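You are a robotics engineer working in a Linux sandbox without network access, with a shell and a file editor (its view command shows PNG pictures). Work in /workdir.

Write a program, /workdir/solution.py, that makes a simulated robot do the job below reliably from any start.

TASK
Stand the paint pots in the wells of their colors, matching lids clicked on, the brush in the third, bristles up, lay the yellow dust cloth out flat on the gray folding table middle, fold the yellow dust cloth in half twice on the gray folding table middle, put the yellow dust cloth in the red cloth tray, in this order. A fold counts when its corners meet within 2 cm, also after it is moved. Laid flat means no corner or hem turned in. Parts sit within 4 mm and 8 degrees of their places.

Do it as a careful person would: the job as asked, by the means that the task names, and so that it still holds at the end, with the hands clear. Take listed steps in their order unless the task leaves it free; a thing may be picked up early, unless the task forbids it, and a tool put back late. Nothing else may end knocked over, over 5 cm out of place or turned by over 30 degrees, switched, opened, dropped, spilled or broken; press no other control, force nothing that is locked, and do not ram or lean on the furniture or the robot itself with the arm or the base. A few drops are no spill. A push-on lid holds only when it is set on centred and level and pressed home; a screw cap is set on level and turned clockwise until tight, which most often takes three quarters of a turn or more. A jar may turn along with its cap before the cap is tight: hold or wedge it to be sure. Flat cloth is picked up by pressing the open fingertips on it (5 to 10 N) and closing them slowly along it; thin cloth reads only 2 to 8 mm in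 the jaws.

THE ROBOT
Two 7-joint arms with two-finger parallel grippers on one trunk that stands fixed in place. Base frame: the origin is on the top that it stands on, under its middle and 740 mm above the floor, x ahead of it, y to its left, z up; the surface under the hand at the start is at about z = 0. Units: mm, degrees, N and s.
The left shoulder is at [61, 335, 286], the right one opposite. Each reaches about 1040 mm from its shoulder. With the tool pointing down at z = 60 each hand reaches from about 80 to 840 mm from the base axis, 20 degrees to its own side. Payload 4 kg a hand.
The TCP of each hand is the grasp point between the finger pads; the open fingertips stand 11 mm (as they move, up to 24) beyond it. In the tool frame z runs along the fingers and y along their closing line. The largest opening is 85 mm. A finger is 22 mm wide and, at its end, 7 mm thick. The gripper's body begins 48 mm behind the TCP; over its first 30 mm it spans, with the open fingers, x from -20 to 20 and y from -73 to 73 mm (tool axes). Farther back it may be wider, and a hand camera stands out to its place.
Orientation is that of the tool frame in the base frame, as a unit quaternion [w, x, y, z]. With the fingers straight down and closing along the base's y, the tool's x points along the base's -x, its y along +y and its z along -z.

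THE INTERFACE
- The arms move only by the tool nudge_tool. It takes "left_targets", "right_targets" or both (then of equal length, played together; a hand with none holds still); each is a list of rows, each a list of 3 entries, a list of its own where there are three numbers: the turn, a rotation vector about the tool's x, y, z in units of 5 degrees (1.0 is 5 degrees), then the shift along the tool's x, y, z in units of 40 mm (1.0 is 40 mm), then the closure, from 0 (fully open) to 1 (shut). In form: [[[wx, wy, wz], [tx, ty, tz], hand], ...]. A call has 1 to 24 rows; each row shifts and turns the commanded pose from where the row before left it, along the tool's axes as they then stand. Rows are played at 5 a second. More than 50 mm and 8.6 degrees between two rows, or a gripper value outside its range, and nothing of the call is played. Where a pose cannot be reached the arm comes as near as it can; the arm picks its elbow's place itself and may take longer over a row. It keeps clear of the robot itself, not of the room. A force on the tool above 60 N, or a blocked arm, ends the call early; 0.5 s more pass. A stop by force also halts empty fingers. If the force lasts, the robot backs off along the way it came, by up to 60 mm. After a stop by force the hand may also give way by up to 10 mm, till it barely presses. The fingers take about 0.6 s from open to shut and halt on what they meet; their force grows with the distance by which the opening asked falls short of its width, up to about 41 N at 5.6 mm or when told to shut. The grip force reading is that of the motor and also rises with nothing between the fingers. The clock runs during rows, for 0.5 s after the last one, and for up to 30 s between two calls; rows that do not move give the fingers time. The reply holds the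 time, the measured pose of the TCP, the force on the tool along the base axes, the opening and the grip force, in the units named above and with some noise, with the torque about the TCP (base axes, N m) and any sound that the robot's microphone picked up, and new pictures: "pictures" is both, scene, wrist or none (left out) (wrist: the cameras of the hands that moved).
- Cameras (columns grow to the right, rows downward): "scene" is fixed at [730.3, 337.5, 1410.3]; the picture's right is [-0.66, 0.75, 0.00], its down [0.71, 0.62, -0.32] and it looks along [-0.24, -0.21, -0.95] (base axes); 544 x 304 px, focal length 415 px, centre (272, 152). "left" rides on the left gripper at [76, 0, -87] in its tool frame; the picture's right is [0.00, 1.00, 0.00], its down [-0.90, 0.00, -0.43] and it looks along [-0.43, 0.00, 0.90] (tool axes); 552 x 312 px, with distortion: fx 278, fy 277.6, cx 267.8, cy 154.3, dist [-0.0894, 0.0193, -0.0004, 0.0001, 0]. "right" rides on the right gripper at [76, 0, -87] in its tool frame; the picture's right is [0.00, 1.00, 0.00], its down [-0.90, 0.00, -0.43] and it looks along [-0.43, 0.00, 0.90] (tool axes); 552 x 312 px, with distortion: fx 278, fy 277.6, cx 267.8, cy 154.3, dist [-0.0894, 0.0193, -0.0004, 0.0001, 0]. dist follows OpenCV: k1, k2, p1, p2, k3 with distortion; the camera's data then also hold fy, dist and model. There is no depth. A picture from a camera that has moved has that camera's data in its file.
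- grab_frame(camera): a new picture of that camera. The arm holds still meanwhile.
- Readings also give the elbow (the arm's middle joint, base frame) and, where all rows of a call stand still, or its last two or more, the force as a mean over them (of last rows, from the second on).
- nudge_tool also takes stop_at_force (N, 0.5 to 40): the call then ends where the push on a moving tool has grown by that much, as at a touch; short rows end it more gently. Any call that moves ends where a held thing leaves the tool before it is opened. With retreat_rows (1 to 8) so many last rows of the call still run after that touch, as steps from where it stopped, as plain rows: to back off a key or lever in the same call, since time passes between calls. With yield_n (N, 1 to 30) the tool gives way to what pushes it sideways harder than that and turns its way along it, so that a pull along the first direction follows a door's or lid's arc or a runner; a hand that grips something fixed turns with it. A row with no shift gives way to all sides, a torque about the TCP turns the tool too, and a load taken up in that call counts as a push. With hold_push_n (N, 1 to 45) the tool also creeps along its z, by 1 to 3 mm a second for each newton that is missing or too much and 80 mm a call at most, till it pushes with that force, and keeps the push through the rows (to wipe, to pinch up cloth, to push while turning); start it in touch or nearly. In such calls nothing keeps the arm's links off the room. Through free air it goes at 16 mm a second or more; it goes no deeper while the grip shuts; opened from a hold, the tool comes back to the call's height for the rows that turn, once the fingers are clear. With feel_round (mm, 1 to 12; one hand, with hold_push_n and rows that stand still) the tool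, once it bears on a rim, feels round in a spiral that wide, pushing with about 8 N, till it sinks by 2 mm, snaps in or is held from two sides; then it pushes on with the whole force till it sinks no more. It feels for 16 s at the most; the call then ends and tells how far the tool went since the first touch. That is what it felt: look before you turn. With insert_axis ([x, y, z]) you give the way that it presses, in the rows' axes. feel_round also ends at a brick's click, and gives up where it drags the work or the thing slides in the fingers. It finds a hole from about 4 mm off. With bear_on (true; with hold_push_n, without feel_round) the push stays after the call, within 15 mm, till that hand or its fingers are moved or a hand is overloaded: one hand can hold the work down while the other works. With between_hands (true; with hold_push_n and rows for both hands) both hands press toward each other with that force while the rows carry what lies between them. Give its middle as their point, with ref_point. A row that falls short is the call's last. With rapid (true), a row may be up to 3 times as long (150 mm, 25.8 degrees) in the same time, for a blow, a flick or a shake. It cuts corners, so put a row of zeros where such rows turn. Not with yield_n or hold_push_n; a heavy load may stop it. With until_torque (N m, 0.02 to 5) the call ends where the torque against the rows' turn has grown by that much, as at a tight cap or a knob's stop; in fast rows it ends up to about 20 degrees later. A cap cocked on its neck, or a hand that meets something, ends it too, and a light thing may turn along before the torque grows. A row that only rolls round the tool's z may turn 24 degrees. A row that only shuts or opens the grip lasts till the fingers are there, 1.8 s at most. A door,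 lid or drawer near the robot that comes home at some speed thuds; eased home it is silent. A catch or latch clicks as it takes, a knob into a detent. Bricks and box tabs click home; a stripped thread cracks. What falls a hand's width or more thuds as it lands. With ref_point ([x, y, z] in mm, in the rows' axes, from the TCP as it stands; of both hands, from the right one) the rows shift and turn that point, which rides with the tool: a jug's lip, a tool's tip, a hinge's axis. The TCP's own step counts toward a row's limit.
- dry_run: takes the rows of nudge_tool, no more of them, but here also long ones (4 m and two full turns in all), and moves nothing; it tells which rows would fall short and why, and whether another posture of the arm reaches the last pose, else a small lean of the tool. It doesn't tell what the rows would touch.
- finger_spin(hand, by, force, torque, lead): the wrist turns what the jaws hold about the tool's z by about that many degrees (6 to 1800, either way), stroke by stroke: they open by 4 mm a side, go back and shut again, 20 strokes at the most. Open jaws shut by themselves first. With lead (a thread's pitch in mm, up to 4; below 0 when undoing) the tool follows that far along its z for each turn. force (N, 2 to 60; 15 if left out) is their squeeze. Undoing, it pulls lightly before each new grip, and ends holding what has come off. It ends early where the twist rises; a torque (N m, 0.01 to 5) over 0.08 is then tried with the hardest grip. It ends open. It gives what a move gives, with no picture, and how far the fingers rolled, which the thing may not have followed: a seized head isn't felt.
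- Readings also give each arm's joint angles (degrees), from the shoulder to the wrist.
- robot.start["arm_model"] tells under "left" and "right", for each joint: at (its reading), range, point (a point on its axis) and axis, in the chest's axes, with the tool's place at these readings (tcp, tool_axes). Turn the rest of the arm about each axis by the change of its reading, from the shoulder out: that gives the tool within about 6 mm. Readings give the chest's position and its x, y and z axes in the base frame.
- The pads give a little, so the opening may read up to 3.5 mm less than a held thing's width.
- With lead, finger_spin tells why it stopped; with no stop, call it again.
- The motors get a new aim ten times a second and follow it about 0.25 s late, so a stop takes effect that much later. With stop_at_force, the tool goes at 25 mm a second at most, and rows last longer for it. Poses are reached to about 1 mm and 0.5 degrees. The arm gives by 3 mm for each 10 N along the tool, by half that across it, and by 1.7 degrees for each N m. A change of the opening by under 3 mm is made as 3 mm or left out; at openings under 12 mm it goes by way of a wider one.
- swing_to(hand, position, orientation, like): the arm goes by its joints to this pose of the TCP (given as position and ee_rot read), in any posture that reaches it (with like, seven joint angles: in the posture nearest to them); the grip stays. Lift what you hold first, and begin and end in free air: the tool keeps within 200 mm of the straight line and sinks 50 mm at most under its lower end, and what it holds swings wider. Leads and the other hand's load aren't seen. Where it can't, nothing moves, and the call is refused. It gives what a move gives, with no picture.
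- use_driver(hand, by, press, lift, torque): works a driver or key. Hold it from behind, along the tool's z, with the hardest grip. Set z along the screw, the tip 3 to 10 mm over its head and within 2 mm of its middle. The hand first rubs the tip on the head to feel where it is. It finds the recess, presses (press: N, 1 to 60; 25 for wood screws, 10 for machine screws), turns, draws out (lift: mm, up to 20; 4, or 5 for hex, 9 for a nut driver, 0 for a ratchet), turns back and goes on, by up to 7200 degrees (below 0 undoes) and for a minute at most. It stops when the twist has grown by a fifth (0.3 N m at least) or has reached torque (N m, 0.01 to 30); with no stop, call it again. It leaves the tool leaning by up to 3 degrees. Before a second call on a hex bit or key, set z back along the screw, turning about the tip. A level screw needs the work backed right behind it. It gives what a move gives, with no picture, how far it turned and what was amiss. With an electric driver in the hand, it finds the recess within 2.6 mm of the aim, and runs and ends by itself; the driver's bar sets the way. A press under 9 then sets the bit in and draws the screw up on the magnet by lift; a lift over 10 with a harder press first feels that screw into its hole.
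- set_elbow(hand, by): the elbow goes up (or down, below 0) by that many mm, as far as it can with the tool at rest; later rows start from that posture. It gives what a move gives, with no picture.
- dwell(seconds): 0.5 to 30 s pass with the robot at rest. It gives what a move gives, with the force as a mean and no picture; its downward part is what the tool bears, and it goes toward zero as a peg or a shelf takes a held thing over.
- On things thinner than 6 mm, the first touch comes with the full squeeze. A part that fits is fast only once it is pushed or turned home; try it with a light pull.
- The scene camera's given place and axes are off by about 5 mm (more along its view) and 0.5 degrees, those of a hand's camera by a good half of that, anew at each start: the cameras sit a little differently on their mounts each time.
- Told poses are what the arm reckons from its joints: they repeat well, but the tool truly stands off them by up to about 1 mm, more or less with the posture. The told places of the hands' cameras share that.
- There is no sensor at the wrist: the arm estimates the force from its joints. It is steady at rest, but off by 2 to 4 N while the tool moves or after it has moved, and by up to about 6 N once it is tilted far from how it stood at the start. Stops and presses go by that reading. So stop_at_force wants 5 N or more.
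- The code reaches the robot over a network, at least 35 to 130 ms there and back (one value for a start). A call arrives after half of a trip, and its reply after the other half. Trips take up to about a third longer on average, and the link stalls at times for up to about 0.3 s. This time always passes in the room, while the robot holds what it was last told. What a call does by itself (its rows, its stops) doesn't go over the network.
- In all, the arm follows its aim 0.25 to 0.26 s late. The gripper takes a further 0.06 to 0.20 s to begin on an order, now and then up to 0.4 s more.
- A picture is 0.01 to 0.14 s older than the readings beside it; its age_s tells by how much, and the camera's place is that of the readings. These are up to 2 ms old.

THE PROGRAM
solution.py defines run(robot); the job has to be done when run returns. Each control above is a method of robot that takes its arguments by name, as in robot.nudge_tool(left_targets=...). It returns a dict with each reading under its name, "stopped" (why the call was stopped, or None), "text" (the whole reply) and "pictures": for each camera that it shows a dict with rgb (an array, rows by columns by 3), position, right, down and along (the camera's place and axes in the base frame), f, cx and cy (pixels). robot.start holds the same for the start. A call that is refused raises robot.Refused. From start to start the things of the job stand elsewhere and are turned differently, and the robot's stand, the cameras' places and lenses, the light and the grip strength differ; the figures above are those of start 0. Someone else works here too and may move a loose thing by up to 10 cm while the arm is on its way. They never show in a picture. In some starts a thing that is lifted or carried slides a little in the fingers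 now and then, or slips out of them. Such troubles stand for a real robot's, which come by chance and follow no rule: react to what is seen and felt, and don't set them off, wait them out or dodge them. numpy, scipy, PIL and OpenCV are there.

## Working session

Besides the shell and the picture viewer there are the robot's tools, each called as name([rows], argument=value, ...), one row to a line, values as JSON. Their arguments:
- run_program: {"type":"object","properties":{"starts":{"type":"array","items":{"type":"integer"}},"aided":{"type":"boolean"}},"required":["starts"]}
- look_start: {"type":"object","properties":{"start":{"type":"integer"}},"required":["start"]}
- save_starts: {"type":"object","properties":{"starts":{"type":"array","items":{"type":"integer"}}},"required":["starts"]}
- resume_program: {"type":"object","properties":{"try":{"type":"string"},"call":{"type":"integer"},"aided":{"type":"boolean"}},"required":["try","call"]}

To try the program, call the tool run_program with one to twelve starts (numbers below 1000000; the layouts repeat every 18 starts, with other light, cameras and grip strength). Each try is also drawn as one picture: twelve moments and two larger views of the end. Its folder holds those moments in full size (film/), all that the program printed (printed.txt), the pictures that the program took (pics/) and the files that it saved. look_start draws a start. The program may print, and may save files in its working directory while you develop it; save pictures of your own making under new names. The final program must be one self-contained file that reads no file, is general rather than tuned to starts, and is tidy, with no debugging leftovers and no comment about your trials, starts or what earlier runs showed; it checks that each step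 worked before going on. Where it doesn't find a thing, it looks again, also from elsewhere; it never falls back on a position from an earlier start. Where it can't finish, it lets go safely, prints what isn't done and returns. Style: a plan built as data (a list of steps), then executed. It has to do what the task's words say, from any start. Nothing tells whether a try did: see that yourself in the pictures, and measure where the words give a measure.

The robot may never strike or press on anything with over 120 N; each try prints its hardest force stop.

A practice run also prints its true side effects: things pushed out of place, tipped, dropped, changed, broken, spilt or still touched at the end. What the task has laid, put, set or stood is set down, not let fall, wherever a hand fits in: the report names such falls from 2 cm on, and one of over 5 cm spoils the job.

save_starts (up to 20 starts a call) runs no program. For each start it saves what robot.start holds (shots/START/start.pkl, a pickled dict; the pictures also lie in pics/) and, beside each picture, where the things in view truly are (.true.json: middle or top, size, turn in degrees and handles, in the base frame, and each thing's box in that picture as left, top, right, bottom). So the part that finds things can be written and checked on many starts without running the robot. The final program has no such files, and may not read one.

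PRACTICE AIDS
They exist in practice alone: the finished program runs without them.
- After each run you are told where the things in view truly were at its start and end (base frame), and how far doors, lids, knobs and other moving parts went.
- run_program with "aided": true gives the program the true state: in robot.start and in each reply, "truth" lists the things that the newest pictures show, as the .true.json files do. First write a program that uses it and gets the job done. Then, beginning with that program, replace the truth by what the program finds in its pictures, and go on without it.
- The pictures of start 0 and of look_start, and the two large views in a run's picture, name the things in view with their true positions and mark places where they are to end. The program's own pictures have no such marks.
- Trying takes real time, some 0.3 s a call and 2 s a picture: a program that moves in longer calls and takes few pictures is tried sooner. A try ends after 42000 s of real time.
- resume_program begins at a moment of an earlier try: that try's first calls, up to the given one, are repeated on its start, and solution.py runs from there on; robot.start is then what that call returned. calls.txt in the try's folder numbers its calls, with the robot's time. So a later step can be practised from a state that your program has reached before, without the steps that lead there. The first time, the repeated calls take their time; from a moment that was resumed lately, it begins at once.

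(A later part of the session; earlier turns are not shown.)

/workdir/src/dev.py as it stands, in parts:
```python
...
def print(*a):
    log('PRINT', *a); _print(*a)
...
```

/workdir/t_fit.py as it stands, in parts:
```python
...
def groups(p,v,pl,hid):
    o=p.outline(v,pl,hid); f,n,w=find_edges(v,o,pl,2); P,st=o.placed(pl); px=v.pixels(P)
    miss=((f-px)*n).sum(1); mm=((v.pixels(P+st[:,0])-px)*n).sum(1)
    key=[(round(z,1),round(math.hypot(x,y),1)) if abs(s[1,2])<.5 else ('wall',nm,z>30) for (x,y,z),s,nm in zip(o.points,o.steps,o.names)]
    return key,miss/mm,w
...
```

View /workdir/v/d.png

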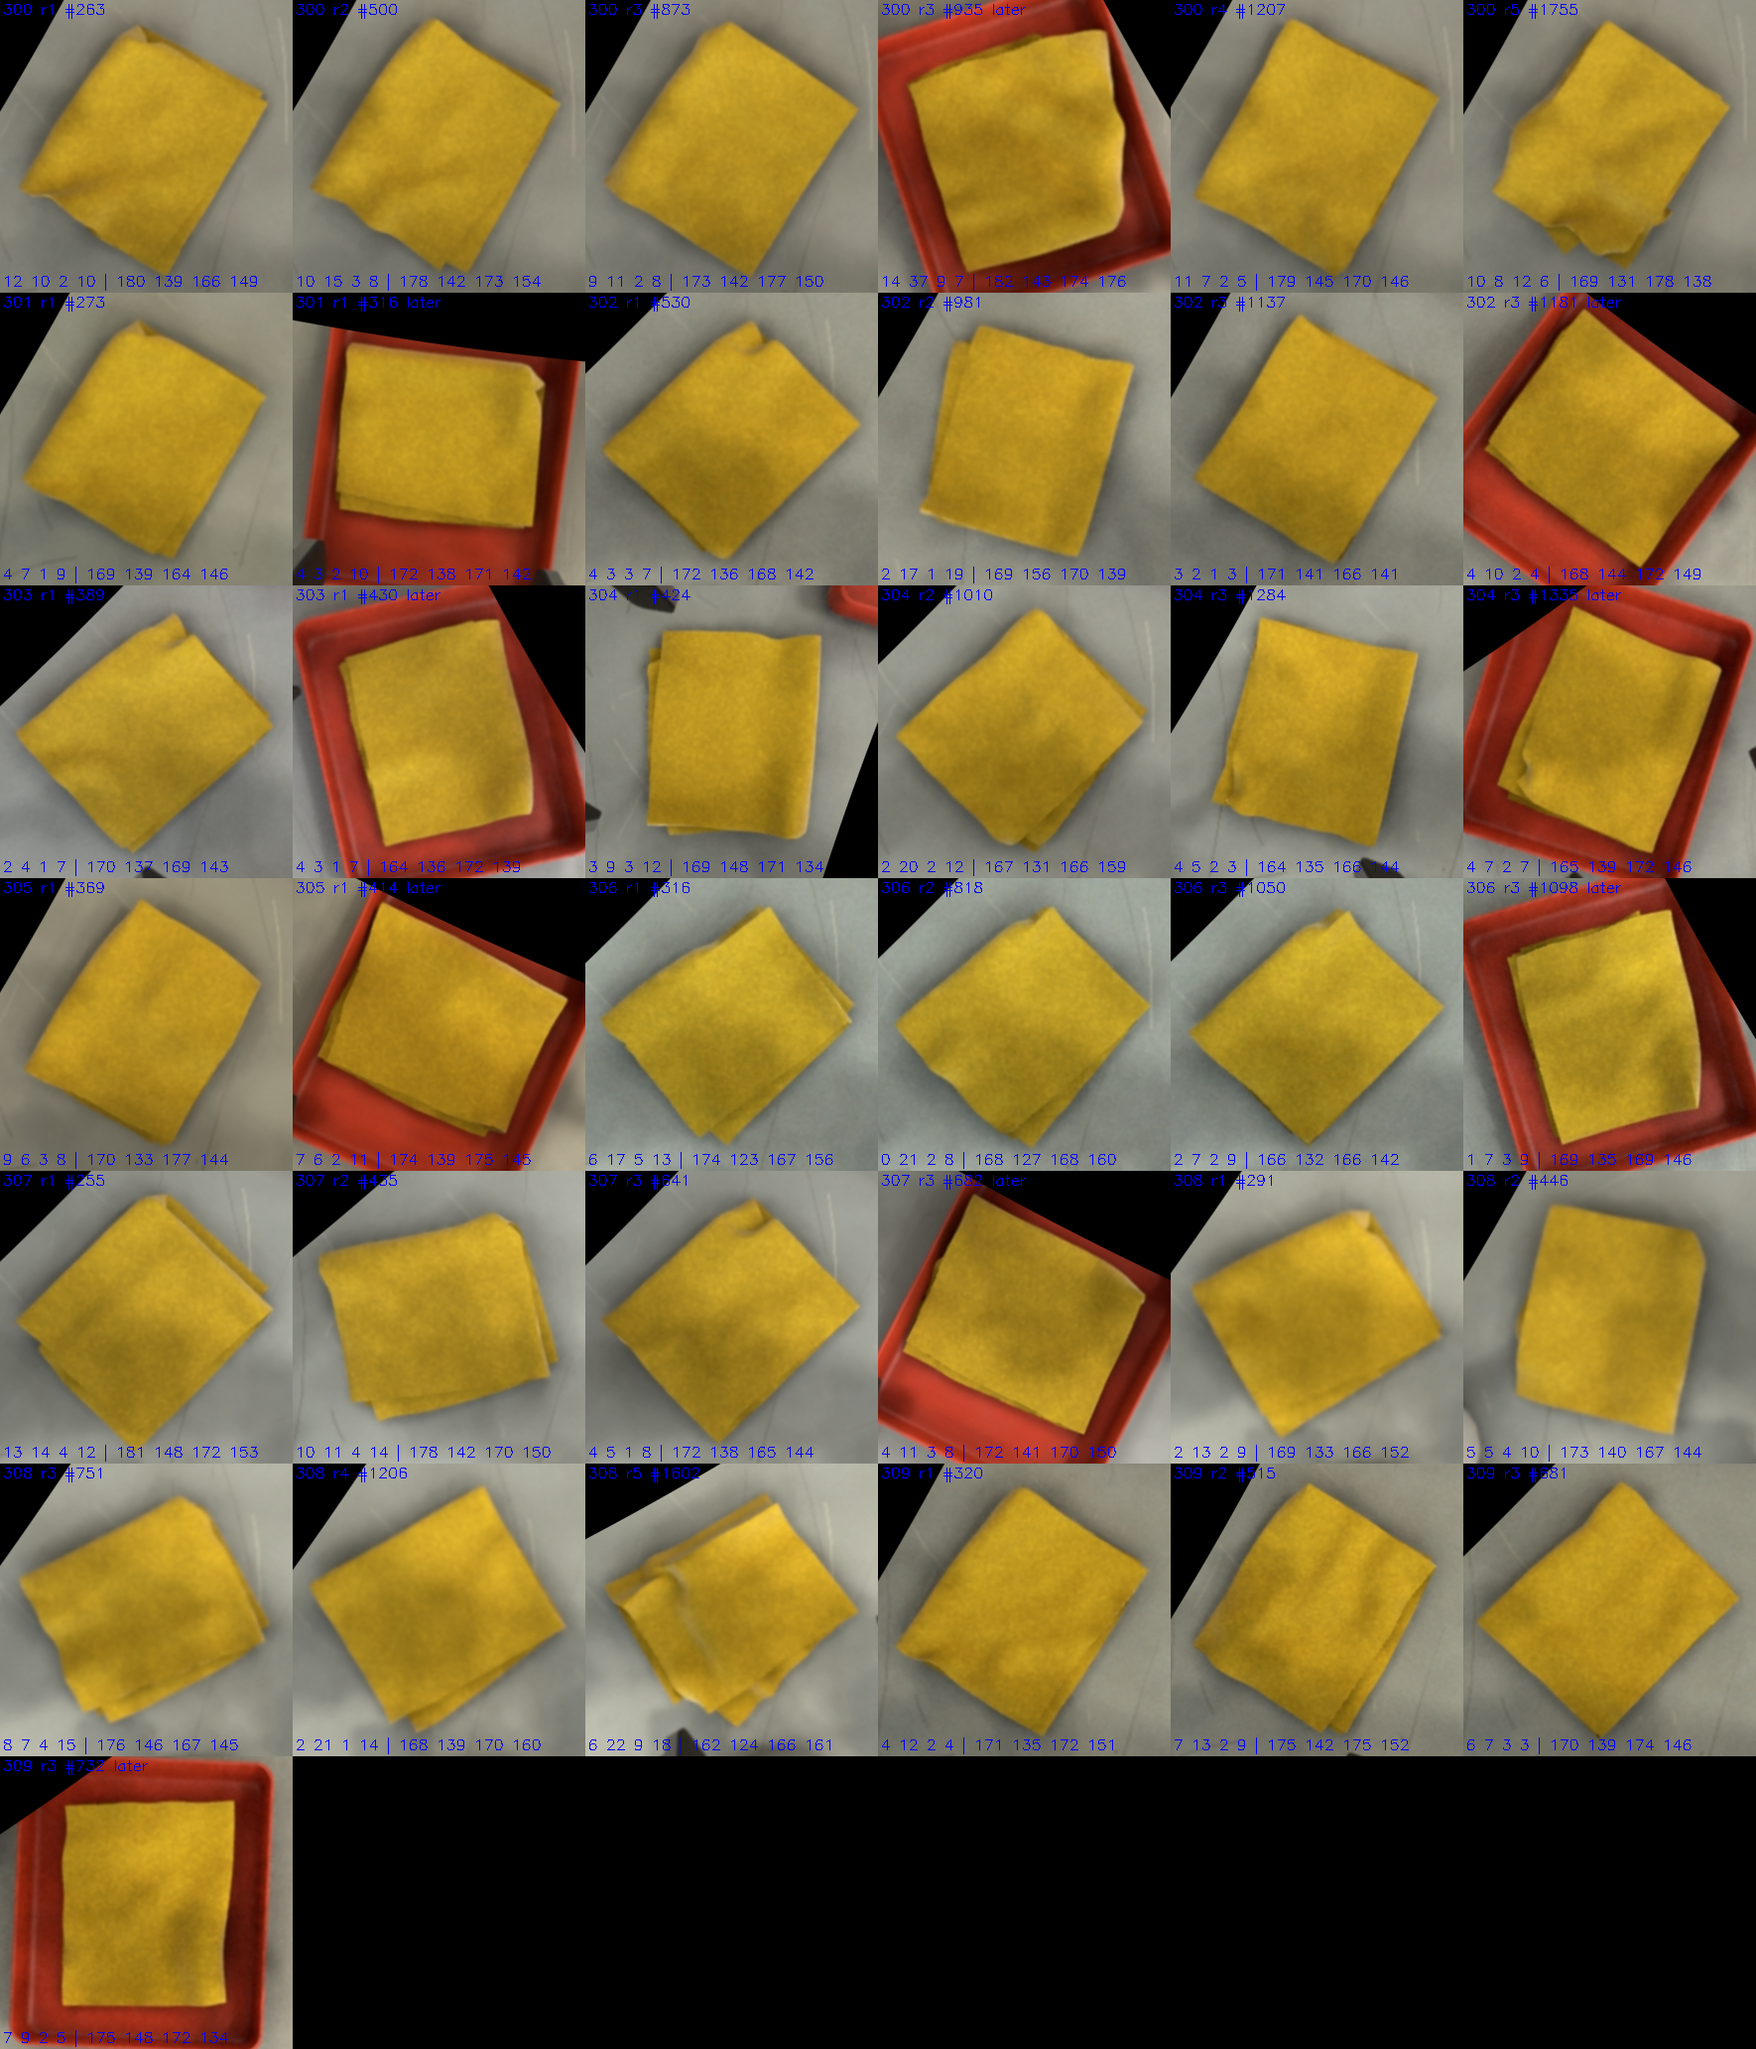

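```bash
cd /workdir; cat src/dev2.py | sed -n 1,83p; ls t_*.py *.sh; grep -h "EV" runs/033_start196/log.txt | cut -c1-220 | sed -n 1,40p
```

```text
class Cap(BaseException): pass
_run, _take = run, Body.take
def _capped(self, reply):
    r = _take(self, reply)
    if reply['clock'] > CAP: raise Cap()
    return r
Body.take = _capped
LAY = {}
def cloth_line(tag):
    c = SHOTS[-1]['truth'].get('yellow dust cloth')
    if not c: return f'{tag} no truth'
    C = np.array(c['own_corners']); d = lambda i, j: int(round(np.linalg.norm(C[i] - C[j])))
    D = {f'{i}{j}': d(i, j) for i, j in ((0, 3), (1, 2), (0, 1), (2, 3), (0, 2), (1, 3))}
    if max(D.values()) < 90:
        ds = f'SPREAD {max(D.values())}'
        if len(LAY.get('order', ())) == 4:
            R = C[LAY['order']]; C = R; ds += f" T{LAY['top']}"
            if 'frame' in LAY: X = ((R[:, :2] - R[1, :2]) @ LAY['frame']).round().astype(int); ds += f' OB,IT,OT-IB {X[[0, 2, 3]].tolist()}'.replace(', ', ',')
    else: ds = ' '.join(f'{k}:{v}' for k, v in D.items() if (v < 70 or min(D.values()) >= 70) and (c['lies_open'] < .8 or k not in ('02', '13')))
    return f"{tag} n{len(SHOTS) - 1} open {c['lies_open']} top {c['top_z']:.0f} z {str(C[:, 2].astype(int).tolist()).replace(' ', '')} {ds}"
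def watch(cls, name, shoot=None, show=None, before=None):
    f = getattr(cls, name)
    def g(self, *a, **k):
        if before: before(self, *a)
        r = f(self, *a, **k)
        cams = shoot(self, *a) if shoot else ()
        for cam in cams:
            self.body.robot.tag = name; self.body.robot.grab_frame(camera=cam)
        log('EV', round(self.body.reply['clock']), name, show(self, r, *a) if show else '', cloth_line('|') if cams or name == 'see' else '')
        return r
    setattr(cls, name, g)
def _sheet(self, s, *a):
    size = CLOTH if s.area > 60000 or a[0] > 400 else HALF if s.area > 34000 else QUARTER; l = s.flaws(size).round().astype(int); q = s.quad(); L = side_lengths(q).round().astype(int).tolist()
    c = last('yellow dust cloth'); rough = ''
    if size is QUARTER and c: rough = f" r{s.roughness(q[np.argmin(np.linalg.norm(q - np.mean(c['own_corners'], 0)[:2], axis=1))], 60, 13):.1f}"
    return f"{'' if s.whole else 'PART '}{L} w{s.flaws(size)[2]:.1f} c{s.flaws(size)[3]:.1f}{rough}".replace(', ', ',')
def _at(grips):
    c = last('yellow dust cloth'); C = np.array(c['own_corners'])[:, :2] if c else np.zeros((4, 2))
    return ' '.join(f'{np.argmin(d)}@{d.min():.0f}' for g in grips for d in [np.linalg.norm(C - g.xy, axis=1)])
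def _before(self, fl, force, *more):
    h = fl.hold; c = last('yellow dust cloth'); LAY['at'] = _at(h.grips) if isinstance(h, Lay) else ''
    if not isinstance(h, Lay) and c:
        C = np.array(c['own_corners'])[:, :2]; k = fl.part(0)[0]; u = heading(fl.course - (k[6, 3] - k[0, 3])); back = [i for i in range(4) if (C[i] - C.mean(0)) @ u < 0]
        if force < 12: LAY['top'] = back
        else:
            top = LAY['top']; LAY['order'] = [i for t, b in ((1, 0), (0, 0), (0, 1), (1, 1)) for i in range(4) if (i in top) == t and (i in back) == b]
            u = heading(fl.course); toward = unit(tip_of(fl.part(0)[1][-1])[:2] - tip_of(k[-1])[:2]); LAY['frame'] = np.c_[u, toward]
_both = lambda s, fl, *a: [h.side for h in fl.keys]
_open = lambda s, r, fl, *a: str([h.opening for h in fl.keys])
watch(ClothWork, 'see', show=_sheet)
watch(ClothHandler, 'pinch', lambda s, fl, f: _both(s, fl) if isinstance(fl.hold, Lay) or f > 12 else (), before=_before, show=lambda s, r, fl, f: f'{"" if isinstance(fl.hold, Lay) else "F1 " if f < 12 else "F2 "}{r} {"".join(h.side[0] for h in fl.keys)} o{fl.hold.grips[0].opening:.0f} {LAY["at"]} span {fl.hold.span:.0f} cost {fl.cost:.0f} at {fl.shape.mean(0).round().astype(int)} c{fl.course:.0f}')
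watch(ClothWork, 'wings', show=lambda s, r, fl: str(r.round().tolist()).replace('.0', '').replace(' ', '') + cloth_line(' |'))
watch(ClothHandler, 'glide', lambda s, fl: _both(s, fl)[:1], show=_open)
watch(ClothHandler, 'put_back')
watch(ClothHandler, 'change_span', show=lambda s, r, fl, g: f'taut {fl.hold.span + g:.0f} gain {g:.0f}')
watch(ClothHandler, 'stretch', show=lambda s, r, sp, mv: f'{r} {_at([Grip(x, 0, 0) for x in sp])} by {np.linalg.norm(mv, axis=1).round().astype(int)}')
watch(ClothHandler, 'stroke', show=lambda s, r, xy, o, n: f'{r} {_at([Grip(xy, 0, 0)])} len {n:.0f}')
watch(ClothWork, 'turn_over', show=lambda s, r, *a: r is not None, before=lambda *a: log('EV turn_over begins'))
watch(ClothHandler, 'take_edge', lambda *a: ['left'], lambda s, r, *a: f'{r} {s.body.left.opening}')
watch(PartHandler, 'dislodge')
watch(ClothHandler, 'drag', before=lambda *a: LAY.pop('frame', 0))
_out = Body.play_out
def _outed(self, path):
    r = _out(self, path); who = _who(2)
    if who.startswith('stow') and tip_of(path.ends()[0])[2] < 60:
        for h in path.hands: self.robot.tag = 'in ' + who.split('<')[0]; self.robot.grab_frame(camera=h.side)
        log('EV', who.split('<')[0], [h.opening for h in path.hands], 'LEFT' if r else '', cloth_line('|'))
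    elif r: log('EV left the tool', who)
    return r
Body.play_out = _outed
_execute = execute
def execute(plan, body):
    undone = _execute(plan, body)
    while not undone:
        log('EV', round(body.reply['clock']), 'ALL DONE', cloth_line('|')); _print('ALL DONE at', body.reply['clock'])
        if body.reply['clock'] > CAP - 200: break
        undone = _execute(plan[6:], body)
    return undone
def run(robot):
    vary(LIST.index(START) if START in LIST else 0)
    try: _run(spied(robot))
    except Cap: log('EV CAP'); _print('CAP')
    except Exception: log('CRASH', traceback.format_exc()); _print('CRASH')
build.sh
ev.sh
ev2.sh
ev3.sh
ev4.sh
t_34.py
t_34b.py
t_box.py
t_corn.py
t_corner.py
t_cz.py
t_data.py
t_edge.py
t_el.py
t_exp.py
t_f1.py
t_f1p.py
t_f2.py
t_f2b.py
t_f3.py
t_f4.py
t_f5.py
t_f6.py
t_f7.py
t_f8.py
t_f9.py
t_fake.py
t_fall.py
t_fall2.py
t_fall3.py
t_first.py
t_fit.py
t_flat.py
t_flip.py
t_gap.py
t_h.py
t_half.py
t_heap.py
t_heaps.py
t_hems.py
t_hh.py
t_hv.py
t_hv2.py
t_k.py
t_l2.py
t_lays.py
t_near.py
t_o.py
t_p2.py
t_p3.py
t_post.py
t_q.py
t_q2.py
t_q3.py
t_read.py
t_round.py
t_seek.py
t_seq.py
t_shots.py
t_sides.py
t_slack.py
t_slip.py
t_stroke.py
t_swivel.py
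t_taut.py
t_tens.py
t_time.py
t_tip2.py
t_tips.py
t_tips2.py
t_top.py
t_top2.py
t_up.py
t_wing.py
t_x.py
t_zoom.py
EV 163 see [245,183,178,147] w78.5 c64.5 | n33 open 0.3 top 63 z [1,1,2,10] 03:57
EV 184 pinch [2.4 2.4] rl o40 2@33 3@22 span 243 cost 10 at [230 130] c-45 | n35 open 0.28 top 59 z [1,1,7,24] 03:88 12:107 01:147 23:140 02:166 13:179
EV 198 change_span taut 247 gain 4 
EV 209 glide [2.4, 2.4] | n36 open 0.72 top 43 z [14,1,24,28] 03:223 12:284 01:220 23:244 02:363 13:320
EV 232 see [328,268,272,273] w10.7 c11.9 | n38 open 0.89 top 22 z [1,1,1,9] 03:235 12:310 01:269 23:256
EV 259 stretch True 1@17 2@20 by [ 5 23] 
EV 274 stretch True 3@28 0@19 by [59 12] 
EV 284 see [342,278,285,271] w13.8 c12.5 | n40 open 0.95 top 29 z [1,1,1,5] 03:248 12:325 01:270 23:252
EV 297 stretch True 3@33 0@19 by [48 10] 
EV 307 see [341,269,290,273] w9.8 c9.1 | n42 open 0.94 top 33 z [1,1,1,14] 03:268 12:328 01:273 23:260
EV 340 pinch [2.4 2.7] rl o40 2@35 3@4 span 243 cost 11 at [230 130] c-45 | n44 open 0.85 top 41 z [1,1,8,38] 03:249 12:287 01:271 23:264
EV 349 change_span taut 261 gain 18 
EV 362 glide [2.4, 2.7] | n45 open 0.83 top 49 z [1,1,29,43] 03:234 12:297 01:271 23:276
EV 379 see [330,278,323,270] w3.1 c6.8 | n47 open 0.99 top 9 z [1,1,1,1] 03:326 12:333 01:271 23:269
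EV 390 stretch True 3@17 0@19 by [16  3] 
EV 400 see [325,273,333,273] w2.8 c4.8 | n49 open 1.0 top 7 z [1,1,1,1] 03:335 12:329 01:271 23:271
EV 423 stretch True 1@19 2@21 by [ 3 15] 
EV 436 see [330,273,328,270] w3.3 c4.8 | n51 open 0.99 top 7 z [1,1,1,1] 03:332 12:333 01:271 23:270
EV 459 pinch F1 [2.7 2.7] rl o46  span 242 cost 5 at [240  70] c-15 
EV 459 wings [[138,142],[145,146]] | n53 open 0.87 top 41 z [1,1,1,1] 03:289 12:290 01:273 23:271 
EV 462 change_span taut 242 gain 0 
EV 469 glide [2.7, 2.7] | n54 open 0.5 top 31 z [2,2,1,1] 03:7 12:4
EV 482 see [274,169,278,169] w1.3 c2.4 | n55 open 0.52 top 11 z [2,1,1,1] 03:7 12:4
EV 522 see [275,167,277,165] w1.5 c2.8 | n56 open 0.52 top 6 z [2,2,1,1] 03:7 12:4
EV 550 pinch F2 [3.6 3.6] rl o85  span 114 cost 3 at [220  40] c45 | n58 open 0.38 top 56 z [3,1,1,1] 03:17 12:3
EV 552 change_span taut 114 gain 0 
EV 558 glide [3.6, 3.6] | n59 open 0.25 top 47 z [1,1,1,2] SPREAD 37 T[0, 1] OB,IT,OT-IB [[30,-22],[21,-20],[20,-18]]
EV 576 see [167,138,171,160] w1.5 c17.4 r2.0 | n61 open 0.28 top 21 z [1,1,1,2] SPREAD 37 T[0, 1] OB,IT,OT-IB [[30,-22],[21,-20],[20,-18]]
EV 586 see [167,137,170,159] w1.5 c17.8 | n63 open 0.28 top 21 z [1,1,1,2] SPREAD 37 T[0, 1] OB,IT,OT-IB [[30,-22],[21,-20],[20,-18]]
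EV 600 pinch [2.4] r o36 0@88 span 0 cost 1 at [240 130] c90 | n64 open 0.25 top 47 z [1,1,1,5] SPREAD 39 T[0, 1] OB,IT,OT-IB [[28,-24],[20,-21],[34,-20]]
EV 611 glide [2.1] | n65 open 0.49 top 51 z [6,1,2,2] 01:46
EV 628 see [304,195,336,152] w24.0 c35.1 | n66 open 0.57 top 35 z [1,1,1,2] 01:57
EV 664 pinch [2.4 4.5] rl o40 2@33 3@36 span 243 cost 9 at [230 130] c-45 | n68 open 0.54 top 45 z [1,1,13,1] 01:53
EV 684 change_span taut 250 gain 7 
EV 694 glide [2.4, 0.0] | n69 open 0.46 top 42 z [1,1,19,1] 03:84 12:270 01:101 23:187 02:251 13:165
EV 716 see [352,147,264,190] w14.0 c21.8 | n71 open 0.49 top 33 z [1,1,4,1] 03:87 12:316 01:101 23:210 02:285 13:167
EV 743 pinch [2.4 2.4] rl o40 1@35 2@31 span 304 cost 21 at [270 130] c-45 | n73 open 0.4 top 39 z [1,4,15,1] 03:88 12:302 01:95 23:191 02:273 13:155
EV 750 change_span taut 309 gain 5 
EV 761 glide [2.4, 2.4] | n74 open 0.84 top 41 z [1,12,21,22] 03:322 12:307 01:234 23:219
EV 794 see [335,270,330,272] w3.6 c7.7 | n77 open 0.99 top 22 z [1,1,4,22] 03:325 12:326 01:271 23:259
```

```bash
cd /workdir; cat > t_35.py <<'E'
import glob, re
for run in ('027', '028', '030', '031', '033'):
    print('== run', run)
    for f in sorted(glob.glob(f'runs/{run}_start*/log.txt')):
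        L = [l for l in open(f) if l.startswith('EV')]
        for i, l in enumerate(L):
            if 'pinch F2' not in l: continue
            m = re.search(r'F2 (\[.*?\]) (\w+) o\d+ +span (\d+) cost (\d+) at (\[.*?\]) c(-?\d+)', l)
            pre = re.search(r'03:(\d+) 12:(\d+)', ' '.join(L[i-1:i]))
            post = re.search(r'03:(\d+) 12:(\d+)', l)
            see = next((x for x in L[i+1:i+6] if ' see ' in x), '')
            s = re.search(r'see (?:PART )?(\[.*?\]).*SPREAD (\d+) T(\[.*?\]) OB,IT,OT-IB (\S+)', see)
            if m: print(f.split('start')[1][:-8].rjust(3), m[1], m[2], 'sp', m[3], 'c', m[6].rjust(4), 'pre', pre and '/'.join(pre.groups()), 'pin', post and '/'.join(post.groups()), *( (s[1], 'S', s[2], s[4]) if s else ('-',)))
E
python3 t_35.py; grep -n "bias=" old/src_0*/h_work.py | cut -c1-150; ls old | tr '\n' ' '
```

```text
== run 027
 85 [4.8 6.7] lr sp 133 c  -75 pre 2/5 pin None [169,144,171,128] S 20 [[16,2],[-2,-1],[-3,-4]]
 86 [4.  5.2] rl sp 134 c -105 pre 4/2 pin None -
 87 [5.3 3.6] rl sp 135 c  -60 pre 2/3 pin None [168,138,174,142] S 15 [[8,7],[-5,1],[-2,-2]]
 89 [4.4 4.4] rl sp 135 c   60 pre 2/4 pin None [169,135,173,144] S 16 [[10,-3],[-6,2],[2,2]]
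 92 [4.4 3.7] rl sp 133 c -105 pre 11/21 pin None [165,132,176,152] S 21 [[10,9],[-11,4],[9,-5]]
 92 [3.7 4.8] rl sp 135 c -120 pre 6/6 pin None -
 95 [4.  4.8] rl sp 134 c   60 pre 5/4 pin None -
 95 [4.  3.6] lr sp 135 c  -75 pre 6/7 pin None -
== run 028
100 [3.9 3.6] rl sp 114 c   60 pre 3/4 pin None -
100 [12.5  3.6] rl sp 113 c   60 pre 4/6 pin None -
100 [3.9 3.9] rl sp 113 c   60 pre 10/5 pin None -
100 [4.4 3.9] rl sp 112 c   60 pre 17/3 pin None [171,132,160,146] S 24 [[7,-6],[-1,1],[22,-8]]
101 [4.8 3.7] rl sp 134 c   45 pre 4/8 pin None [167,137,171,139] S 13 [[6,-5],[-5,-4],[-4,-1]]
101 [4.8 6. ] rl sp 138 c  -15 pre 12/3 pin None [173,146,170,140] S 17 [[13,-8],[-2,-5],[3,-6]]
103 [3.9 6.4] rl sp 114 c   60 pre 2/3 pin None -
103 [8.1 3.2] rl sp 112 c   60 pre 2/3 pin None [176,139,164,151] S 22 [[19,-11],[14,-1],[20,1]]
103 [4.4 3.2] rl sp 115 c   60 pre 2/6 pin None [173,131,163,148] S 17 [[8,-1],[-7,8],[-2,7]]
104 [3.6 2.8] rl sp 134 c   45 pre 7/5 pin None -
104 [4.4 3.6] rl sp 132 c   45 pre 8/2 pin None [173,129,172,158] S 42 [[10,-3],[-24,21],[-3,13]]
104 [4.8 3.6] rl sp 135 c   45 pre 8/6 pin None [164,141,172,161] S 35 [[10,-4],[-17,7],[16,-5]]
106 [4.4 4. ] rl sp 134 c   45 pre 13/5 pin None -
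106 [4.4 4. ] rl sp 132 c   45 pre 18/4 pin None [167,143,161,145] S 50 [[11,-6],[-1,5],[18,37]]
107 [4.3 4.3] rl sp 115 c   60 pre 3/5 pin None [166,135,172,142] S 11 [[7,-3],[-1,0],[4,-1]]
108 [4.  2.9] lr sp 135 c   15 pre 5/11 pin None -
109 [3.2 3.5] rl sp 114 c   45 pre 2/6 pin None -
109 [3.5 3.5] rl sp 111 c   45 pre 2/14 pin None -
109 [4.5 3.5] rl sp 114 c   45 pre 3/7 pin None [168,142,164,139] S 17 [[8,-4],[-4,-5],[-4,3]]
109 [4.8 3.5] rl sp 113 c   45 pre 4/5 pin None [167,141,169,137] S 20 [[13,-2],[-3,3],[-6,4]]
 97 [4.7 5.3] rl sp 134 c   45 pre 6/5 pin None [170,145,169,144] S 10 [[8,-6],[2,-2],[6,-5]]
 97 [4.3 4.7] rl sp 135 c   45 pre 8/3 pin None [166,143,170,143] S 18 [[13,-3],[-5,-1],[-3,1]]
 98 [4.3 3.7] rl sp 114 c   45 pre 3/3 pin None [169,138,166,143] S 16 [[13,-5],[-2,-8],[-2,-5]]
 98 [4.3 4. ] rl sp 115 c   45 pre 4/5 pin None [168,141,169,143] S 13 [[11,-6],[-1,-6],[-2,-5]]
 99 [4.9 3.4] rl sp 134 c   60 pre 2/7 pin None [171,143,168,142] S 11 [[8,-4],[-1,-9],[8,-7]]
 99 [5.7 3.4] rl sp 133 c   60 pre 4/12 pin None [169,139,172,147] S 24 [[9,-5],[-2,3],[15,-2]]
== run 030
123 [4.3 6.5] rl sp 134 c   45 pre 8/4 pin None -
124 [4.1 3.5] rl sp 134 c   45 pre 2/2 pin None [168,144,171,133] S 15 [[11,-3],[-4,-1],[-1,-1]]
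125 [5.3 3.6] rl sp 134 c   60 pre 4/4 pin None -
125 [4.8 3.9] rl sp 135 c   60 pre 5/4 pin None -
128 [4.1 4.3] lr sp 134 c -120 pre 2/4 pin None -
130 [4.9 3.6] rl sp 133 c   45 pre 5/5 pin None -
131 [6.7 3.8] rl sp 136 c  -60 pre 4/3 pin None [165,139,174,155] S 33 [[27,-19],[18,-21],[23,-17]]
135 [6.1 4.5] rl sp 136 c   60 pre 3/2 pin None -
136 [4.4 6. ] rl sp 134 c   60 pre 6/5 pin None [169,127,164,161] S 31 [[27,-16],[11,-11],[16,-1]]
136 [6.4 2.8] rl sp 132 c   60 pre 6/3 pin None -
137 [4.7 3.6] rl sp 133 c   45 pre 9/5 pin None [182,136,163,144] S 24 [[9,-5],[-4,13],[-6,12]]
137 [4.7 2.9] rl sp 134 c   45 pre 4/5 pin None -
139 [4.  3.2] rl sp 133 c   60 pre 5/5 pin None [177,140,170,167] S 35 [[33,-11],[21,-1],[25,2]]
== run 031
140 [4.  3.5] rl sp 113 c   45 pre 3/5 pin None [176,140,167,148] S 19 [[7,-3],[-4,-4],[14,-10]]
142 [4.4 5.2] rl sp 114 c   45 pre 5/4 pin None [168,143,168,146] S 14 [[13,-6],[3,-4],[9,-4]]
143 [3.6 4. ] rl sp 113 c   60 pre 8/6 pin None -
143 [5.1 3.6] lr sp 115 c  -75 pre 8/8 pin None [166,139,181,133] S 69 [[61,-33],[5,-13],[2,-12]]
143 [5.5 6.5] lr sp 121 c   15 pre 11/13 pin None [167,140,169,137] S 23 [[9,-1],[-10,0],[-10,6]]
144 [4.  4.3] rl sp 115 c   45 pre 5/6 pin None [178,136,164,143] S 23 [[8,-5],[5,-13],[17,-14]]
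144 [4.3 3.3] rl sp 114 c   45 pre 5/3 pin None [164,133,173,143] S 23 [[22,-8],[13,-6],[10,-7]]
145 [3.2 4.4] rl sp 115 c   45 pre 2/8 pin None -
147 [4.5 3.2] rl sp 113 c   60 pre 1/15 pin None [172,142,169,142] S 15 [[10,0],[-1,-9],[11,-4]]
148 [3.2 3.6] rl sp 113 c   45 pre 12/2 pin None -
148 [3.2 3.6] rl sp 114 c   45 pre 6/4 pin None -
== run 033
182 [4.  3.2] rl sp 114 c   30 pre 3/4 pin 16/5 [166,148,169,146] S 53 [[-4,-52],[-16,-46],[-10,-46]]
184 [4.  3.6] rl sp 114 c   45 pre 4/2 pin 3/4 [175,138,171,150] S 30 [[4,-3],[-18,17],[-10,16]]
184 [4.  3.6] rl sp 114 c   45 pre 4/2 pin 6/2 [177,138,162,143] S 23 [[13,-6],[-5,2],[-8,5]]
185 [4.4 3.5] rl sp 115 c   60 pre 5/2 pin 5/2 [166,136,174,147] S 84 [[47,57],[-5,20],[-16,1]]
187 [3.9 3.6] rl sp 115 c   45 pre 6/3 pin 6/5 [171,137,164,142] S 21 [[10,-7],[-6,-2],[-6,5]]
188 [4.  7.7] rl sp 114 c   45 pre 4/2 pin 22/3 [187,132,168,145] S 30 [[24,-18],[2,-1],[1,1]]
188 [3.5 5.6] rl sp 115 c   45 pre 4/2 pin 3/2 [169,130,171,140] S 14 [[13,1],[3,-4],[0,-3]]
189 [3.9 3.2] rl sp 114 c   45 pre 2/9 pin 24/8 [188,141,169,144] S 33 [[23,-19],[-3,1],[-1,-1]]
191 [3.5 3.5] rl sp 113 c   45 pre 16/10 pin 3/13 [176,136,167,154] S 27 [[7,-1],[-16,12],[-7,8]]
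191 [4.1 4.1] rl sp 114 c   45 pre 9/14 pin 5/20 [169,143,169,144] S 20 [[17,6],[4,-6],[4,-9]]
193 [3.6 3.6] rl sp 115 c   45 pre 4/7 pin 22/9 [176,137,173,147] S 38 [[16,-3],[-6,3],[28,-15]]
196 [3.6 3.6] rl sp 114 c   45 pre 7/4 pin 17/3 [167,138,171,160] S 37 [[30,-22],[21,-20],[20,-18]]
196 [3.9 3.6] rl sp 114 c   45 pre 35/9 pin 5/9 [173,141,163,142] S 10 [[4,-7],[-6,-8],[3,-6]]
204 [3.6 3.6] rl sp 115 c   45 pre 3/8 pin 2/14 [173,138,163,153] S 28 [[5,-4],[-21,6],[-8,3]]
204 [3.6 4.3] rl sp 114 c   45 pre 2/4 pin 4/4 [174,135,172,144] S 21 [[4,-1],[-13,10],[-8,16]]
old/src_016/h_work.py:103:                    apart(a, b) - 26, CLOTH[0] / 2 - 20, 12, CLOTH[1], lean=-35, bias=self.BIAS, straight=3,
old/src_018/h_work.py:140:        return self.middle_hold(corners[:2].mean(0), corners[2:].mean(0), CLOTH[0], self.FIRST[0], bias=self.BIAS[0],
old/src_018/h_work.py:149:        return self.middle_hold(half[[0, 3]].mean(0), half[1:3].mean(0), CLOTH[1], opening, bias=self.BIAS[1],
old/src_019/h_work.py:140:        return self.middle_hold(corners[:2].mean(0), corners[2:].mean(0), CLOTH[0], self.FIRST[0], bias=self.BIAS[0],
old/src_019/h_work.py:149:        return self.middle_hold(half[[0, 3]].mean(0), half[1:3].mean(0), CLOTH[1], opening, bias=self.BIAS[1],
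old/src_020/h_work.py:131:                                lean=(-15, -34, -38), bias=self.BIAS[0], then=second_holds)
old/src_020/h_work.py:140:                                lean=self.SECOND_LEAN, bias=self.BIAS[1], after=turn_to_edge)
old/src_022/h_work.py:134:                                lean=(-15, -34, -38), bias=self.BIAS[0], then=second_holds)
old/src_022/h_work.py:143:                                lean=self.SECOND_LEAN, bias=self.BIAS[1], after=turn_to_edge)
old/src_023/h_work.py:134:                                lean=(-15, -34, -38), bias=self.BIAS[0], then=second_holds)
old/src_023/h_work.py:143:                                lean=self.SECOND_LEAN, bias=self.BIAS[1], after=turn_to_edge)
old/src_028/h_work.py:201:                                bias=self.SECOND_BIAS, rear=-5 * across(unit(b - a)), after=turn_to_edge)
old/src_029a/h_work.py:193:                                bias=1.0, clockwise=0.12, rear=-5 * heading(laid.course) if laid else np.zeros(2), then=sec
old/src_029a/h_work.py:206:                                bias=self.SECOND_BIAS, rear=-5 * across(unit(b - a)), after=turn_to_edge)
old/src_030/h_work.py:193:                                bias=1.0, clockwise=0.12, rear=-5 * heading(laid.course) if laid else np.zeros(2), then=seco
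old/src_030/h_work.py:206:                                bias=self.SECOND_BIAS, rear=-5 * across(unit(b - a)), after=turn_to_edge)
old/src_031/h_work.py:200:                                bias=1.0, clockwise=0.12, rear=-5 * heading(laid.course) if laid else np.zeros(2), then=seco
old/src_031/h_work.py:213:                                bias=self.SECOND_BIAS, rear=-5 * across(unit(b - a)), after=turn_to_edge)
old/src_032/h_work.py:251:                                bias=1.0, clockwise=0.12, rear=-5 * heading(laid.course) if laid else np.zeros(2))
old/src_033/h_work.py:250:                                bias=1.0, clockwise=0.12, rear=-5 * heading(laid.course) if laid else np.zeros(2), then=seco
old/src_033/h_work.py:260:                                bias=1.0, rear=-5 * across(unit(b - a)), after=turn_to_edge)
old/src_034/h_work.py:252:                                bias=1.0, clockwise=0.12, rear=-5 * heading(laid.course) if laid else np.zeros(2), then=seco
old/src_034/h_work.py:265:                                bias=3.5, rear=-5 * across(unit(b - a)), after=turn_to_edge)
solution_034.py src_016 src_018 src_019 src_020 src_022 src_023 src_025 src_026 src_027 src_028 src_029a src_030 src_031 src_032 src_033 src_034 
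```

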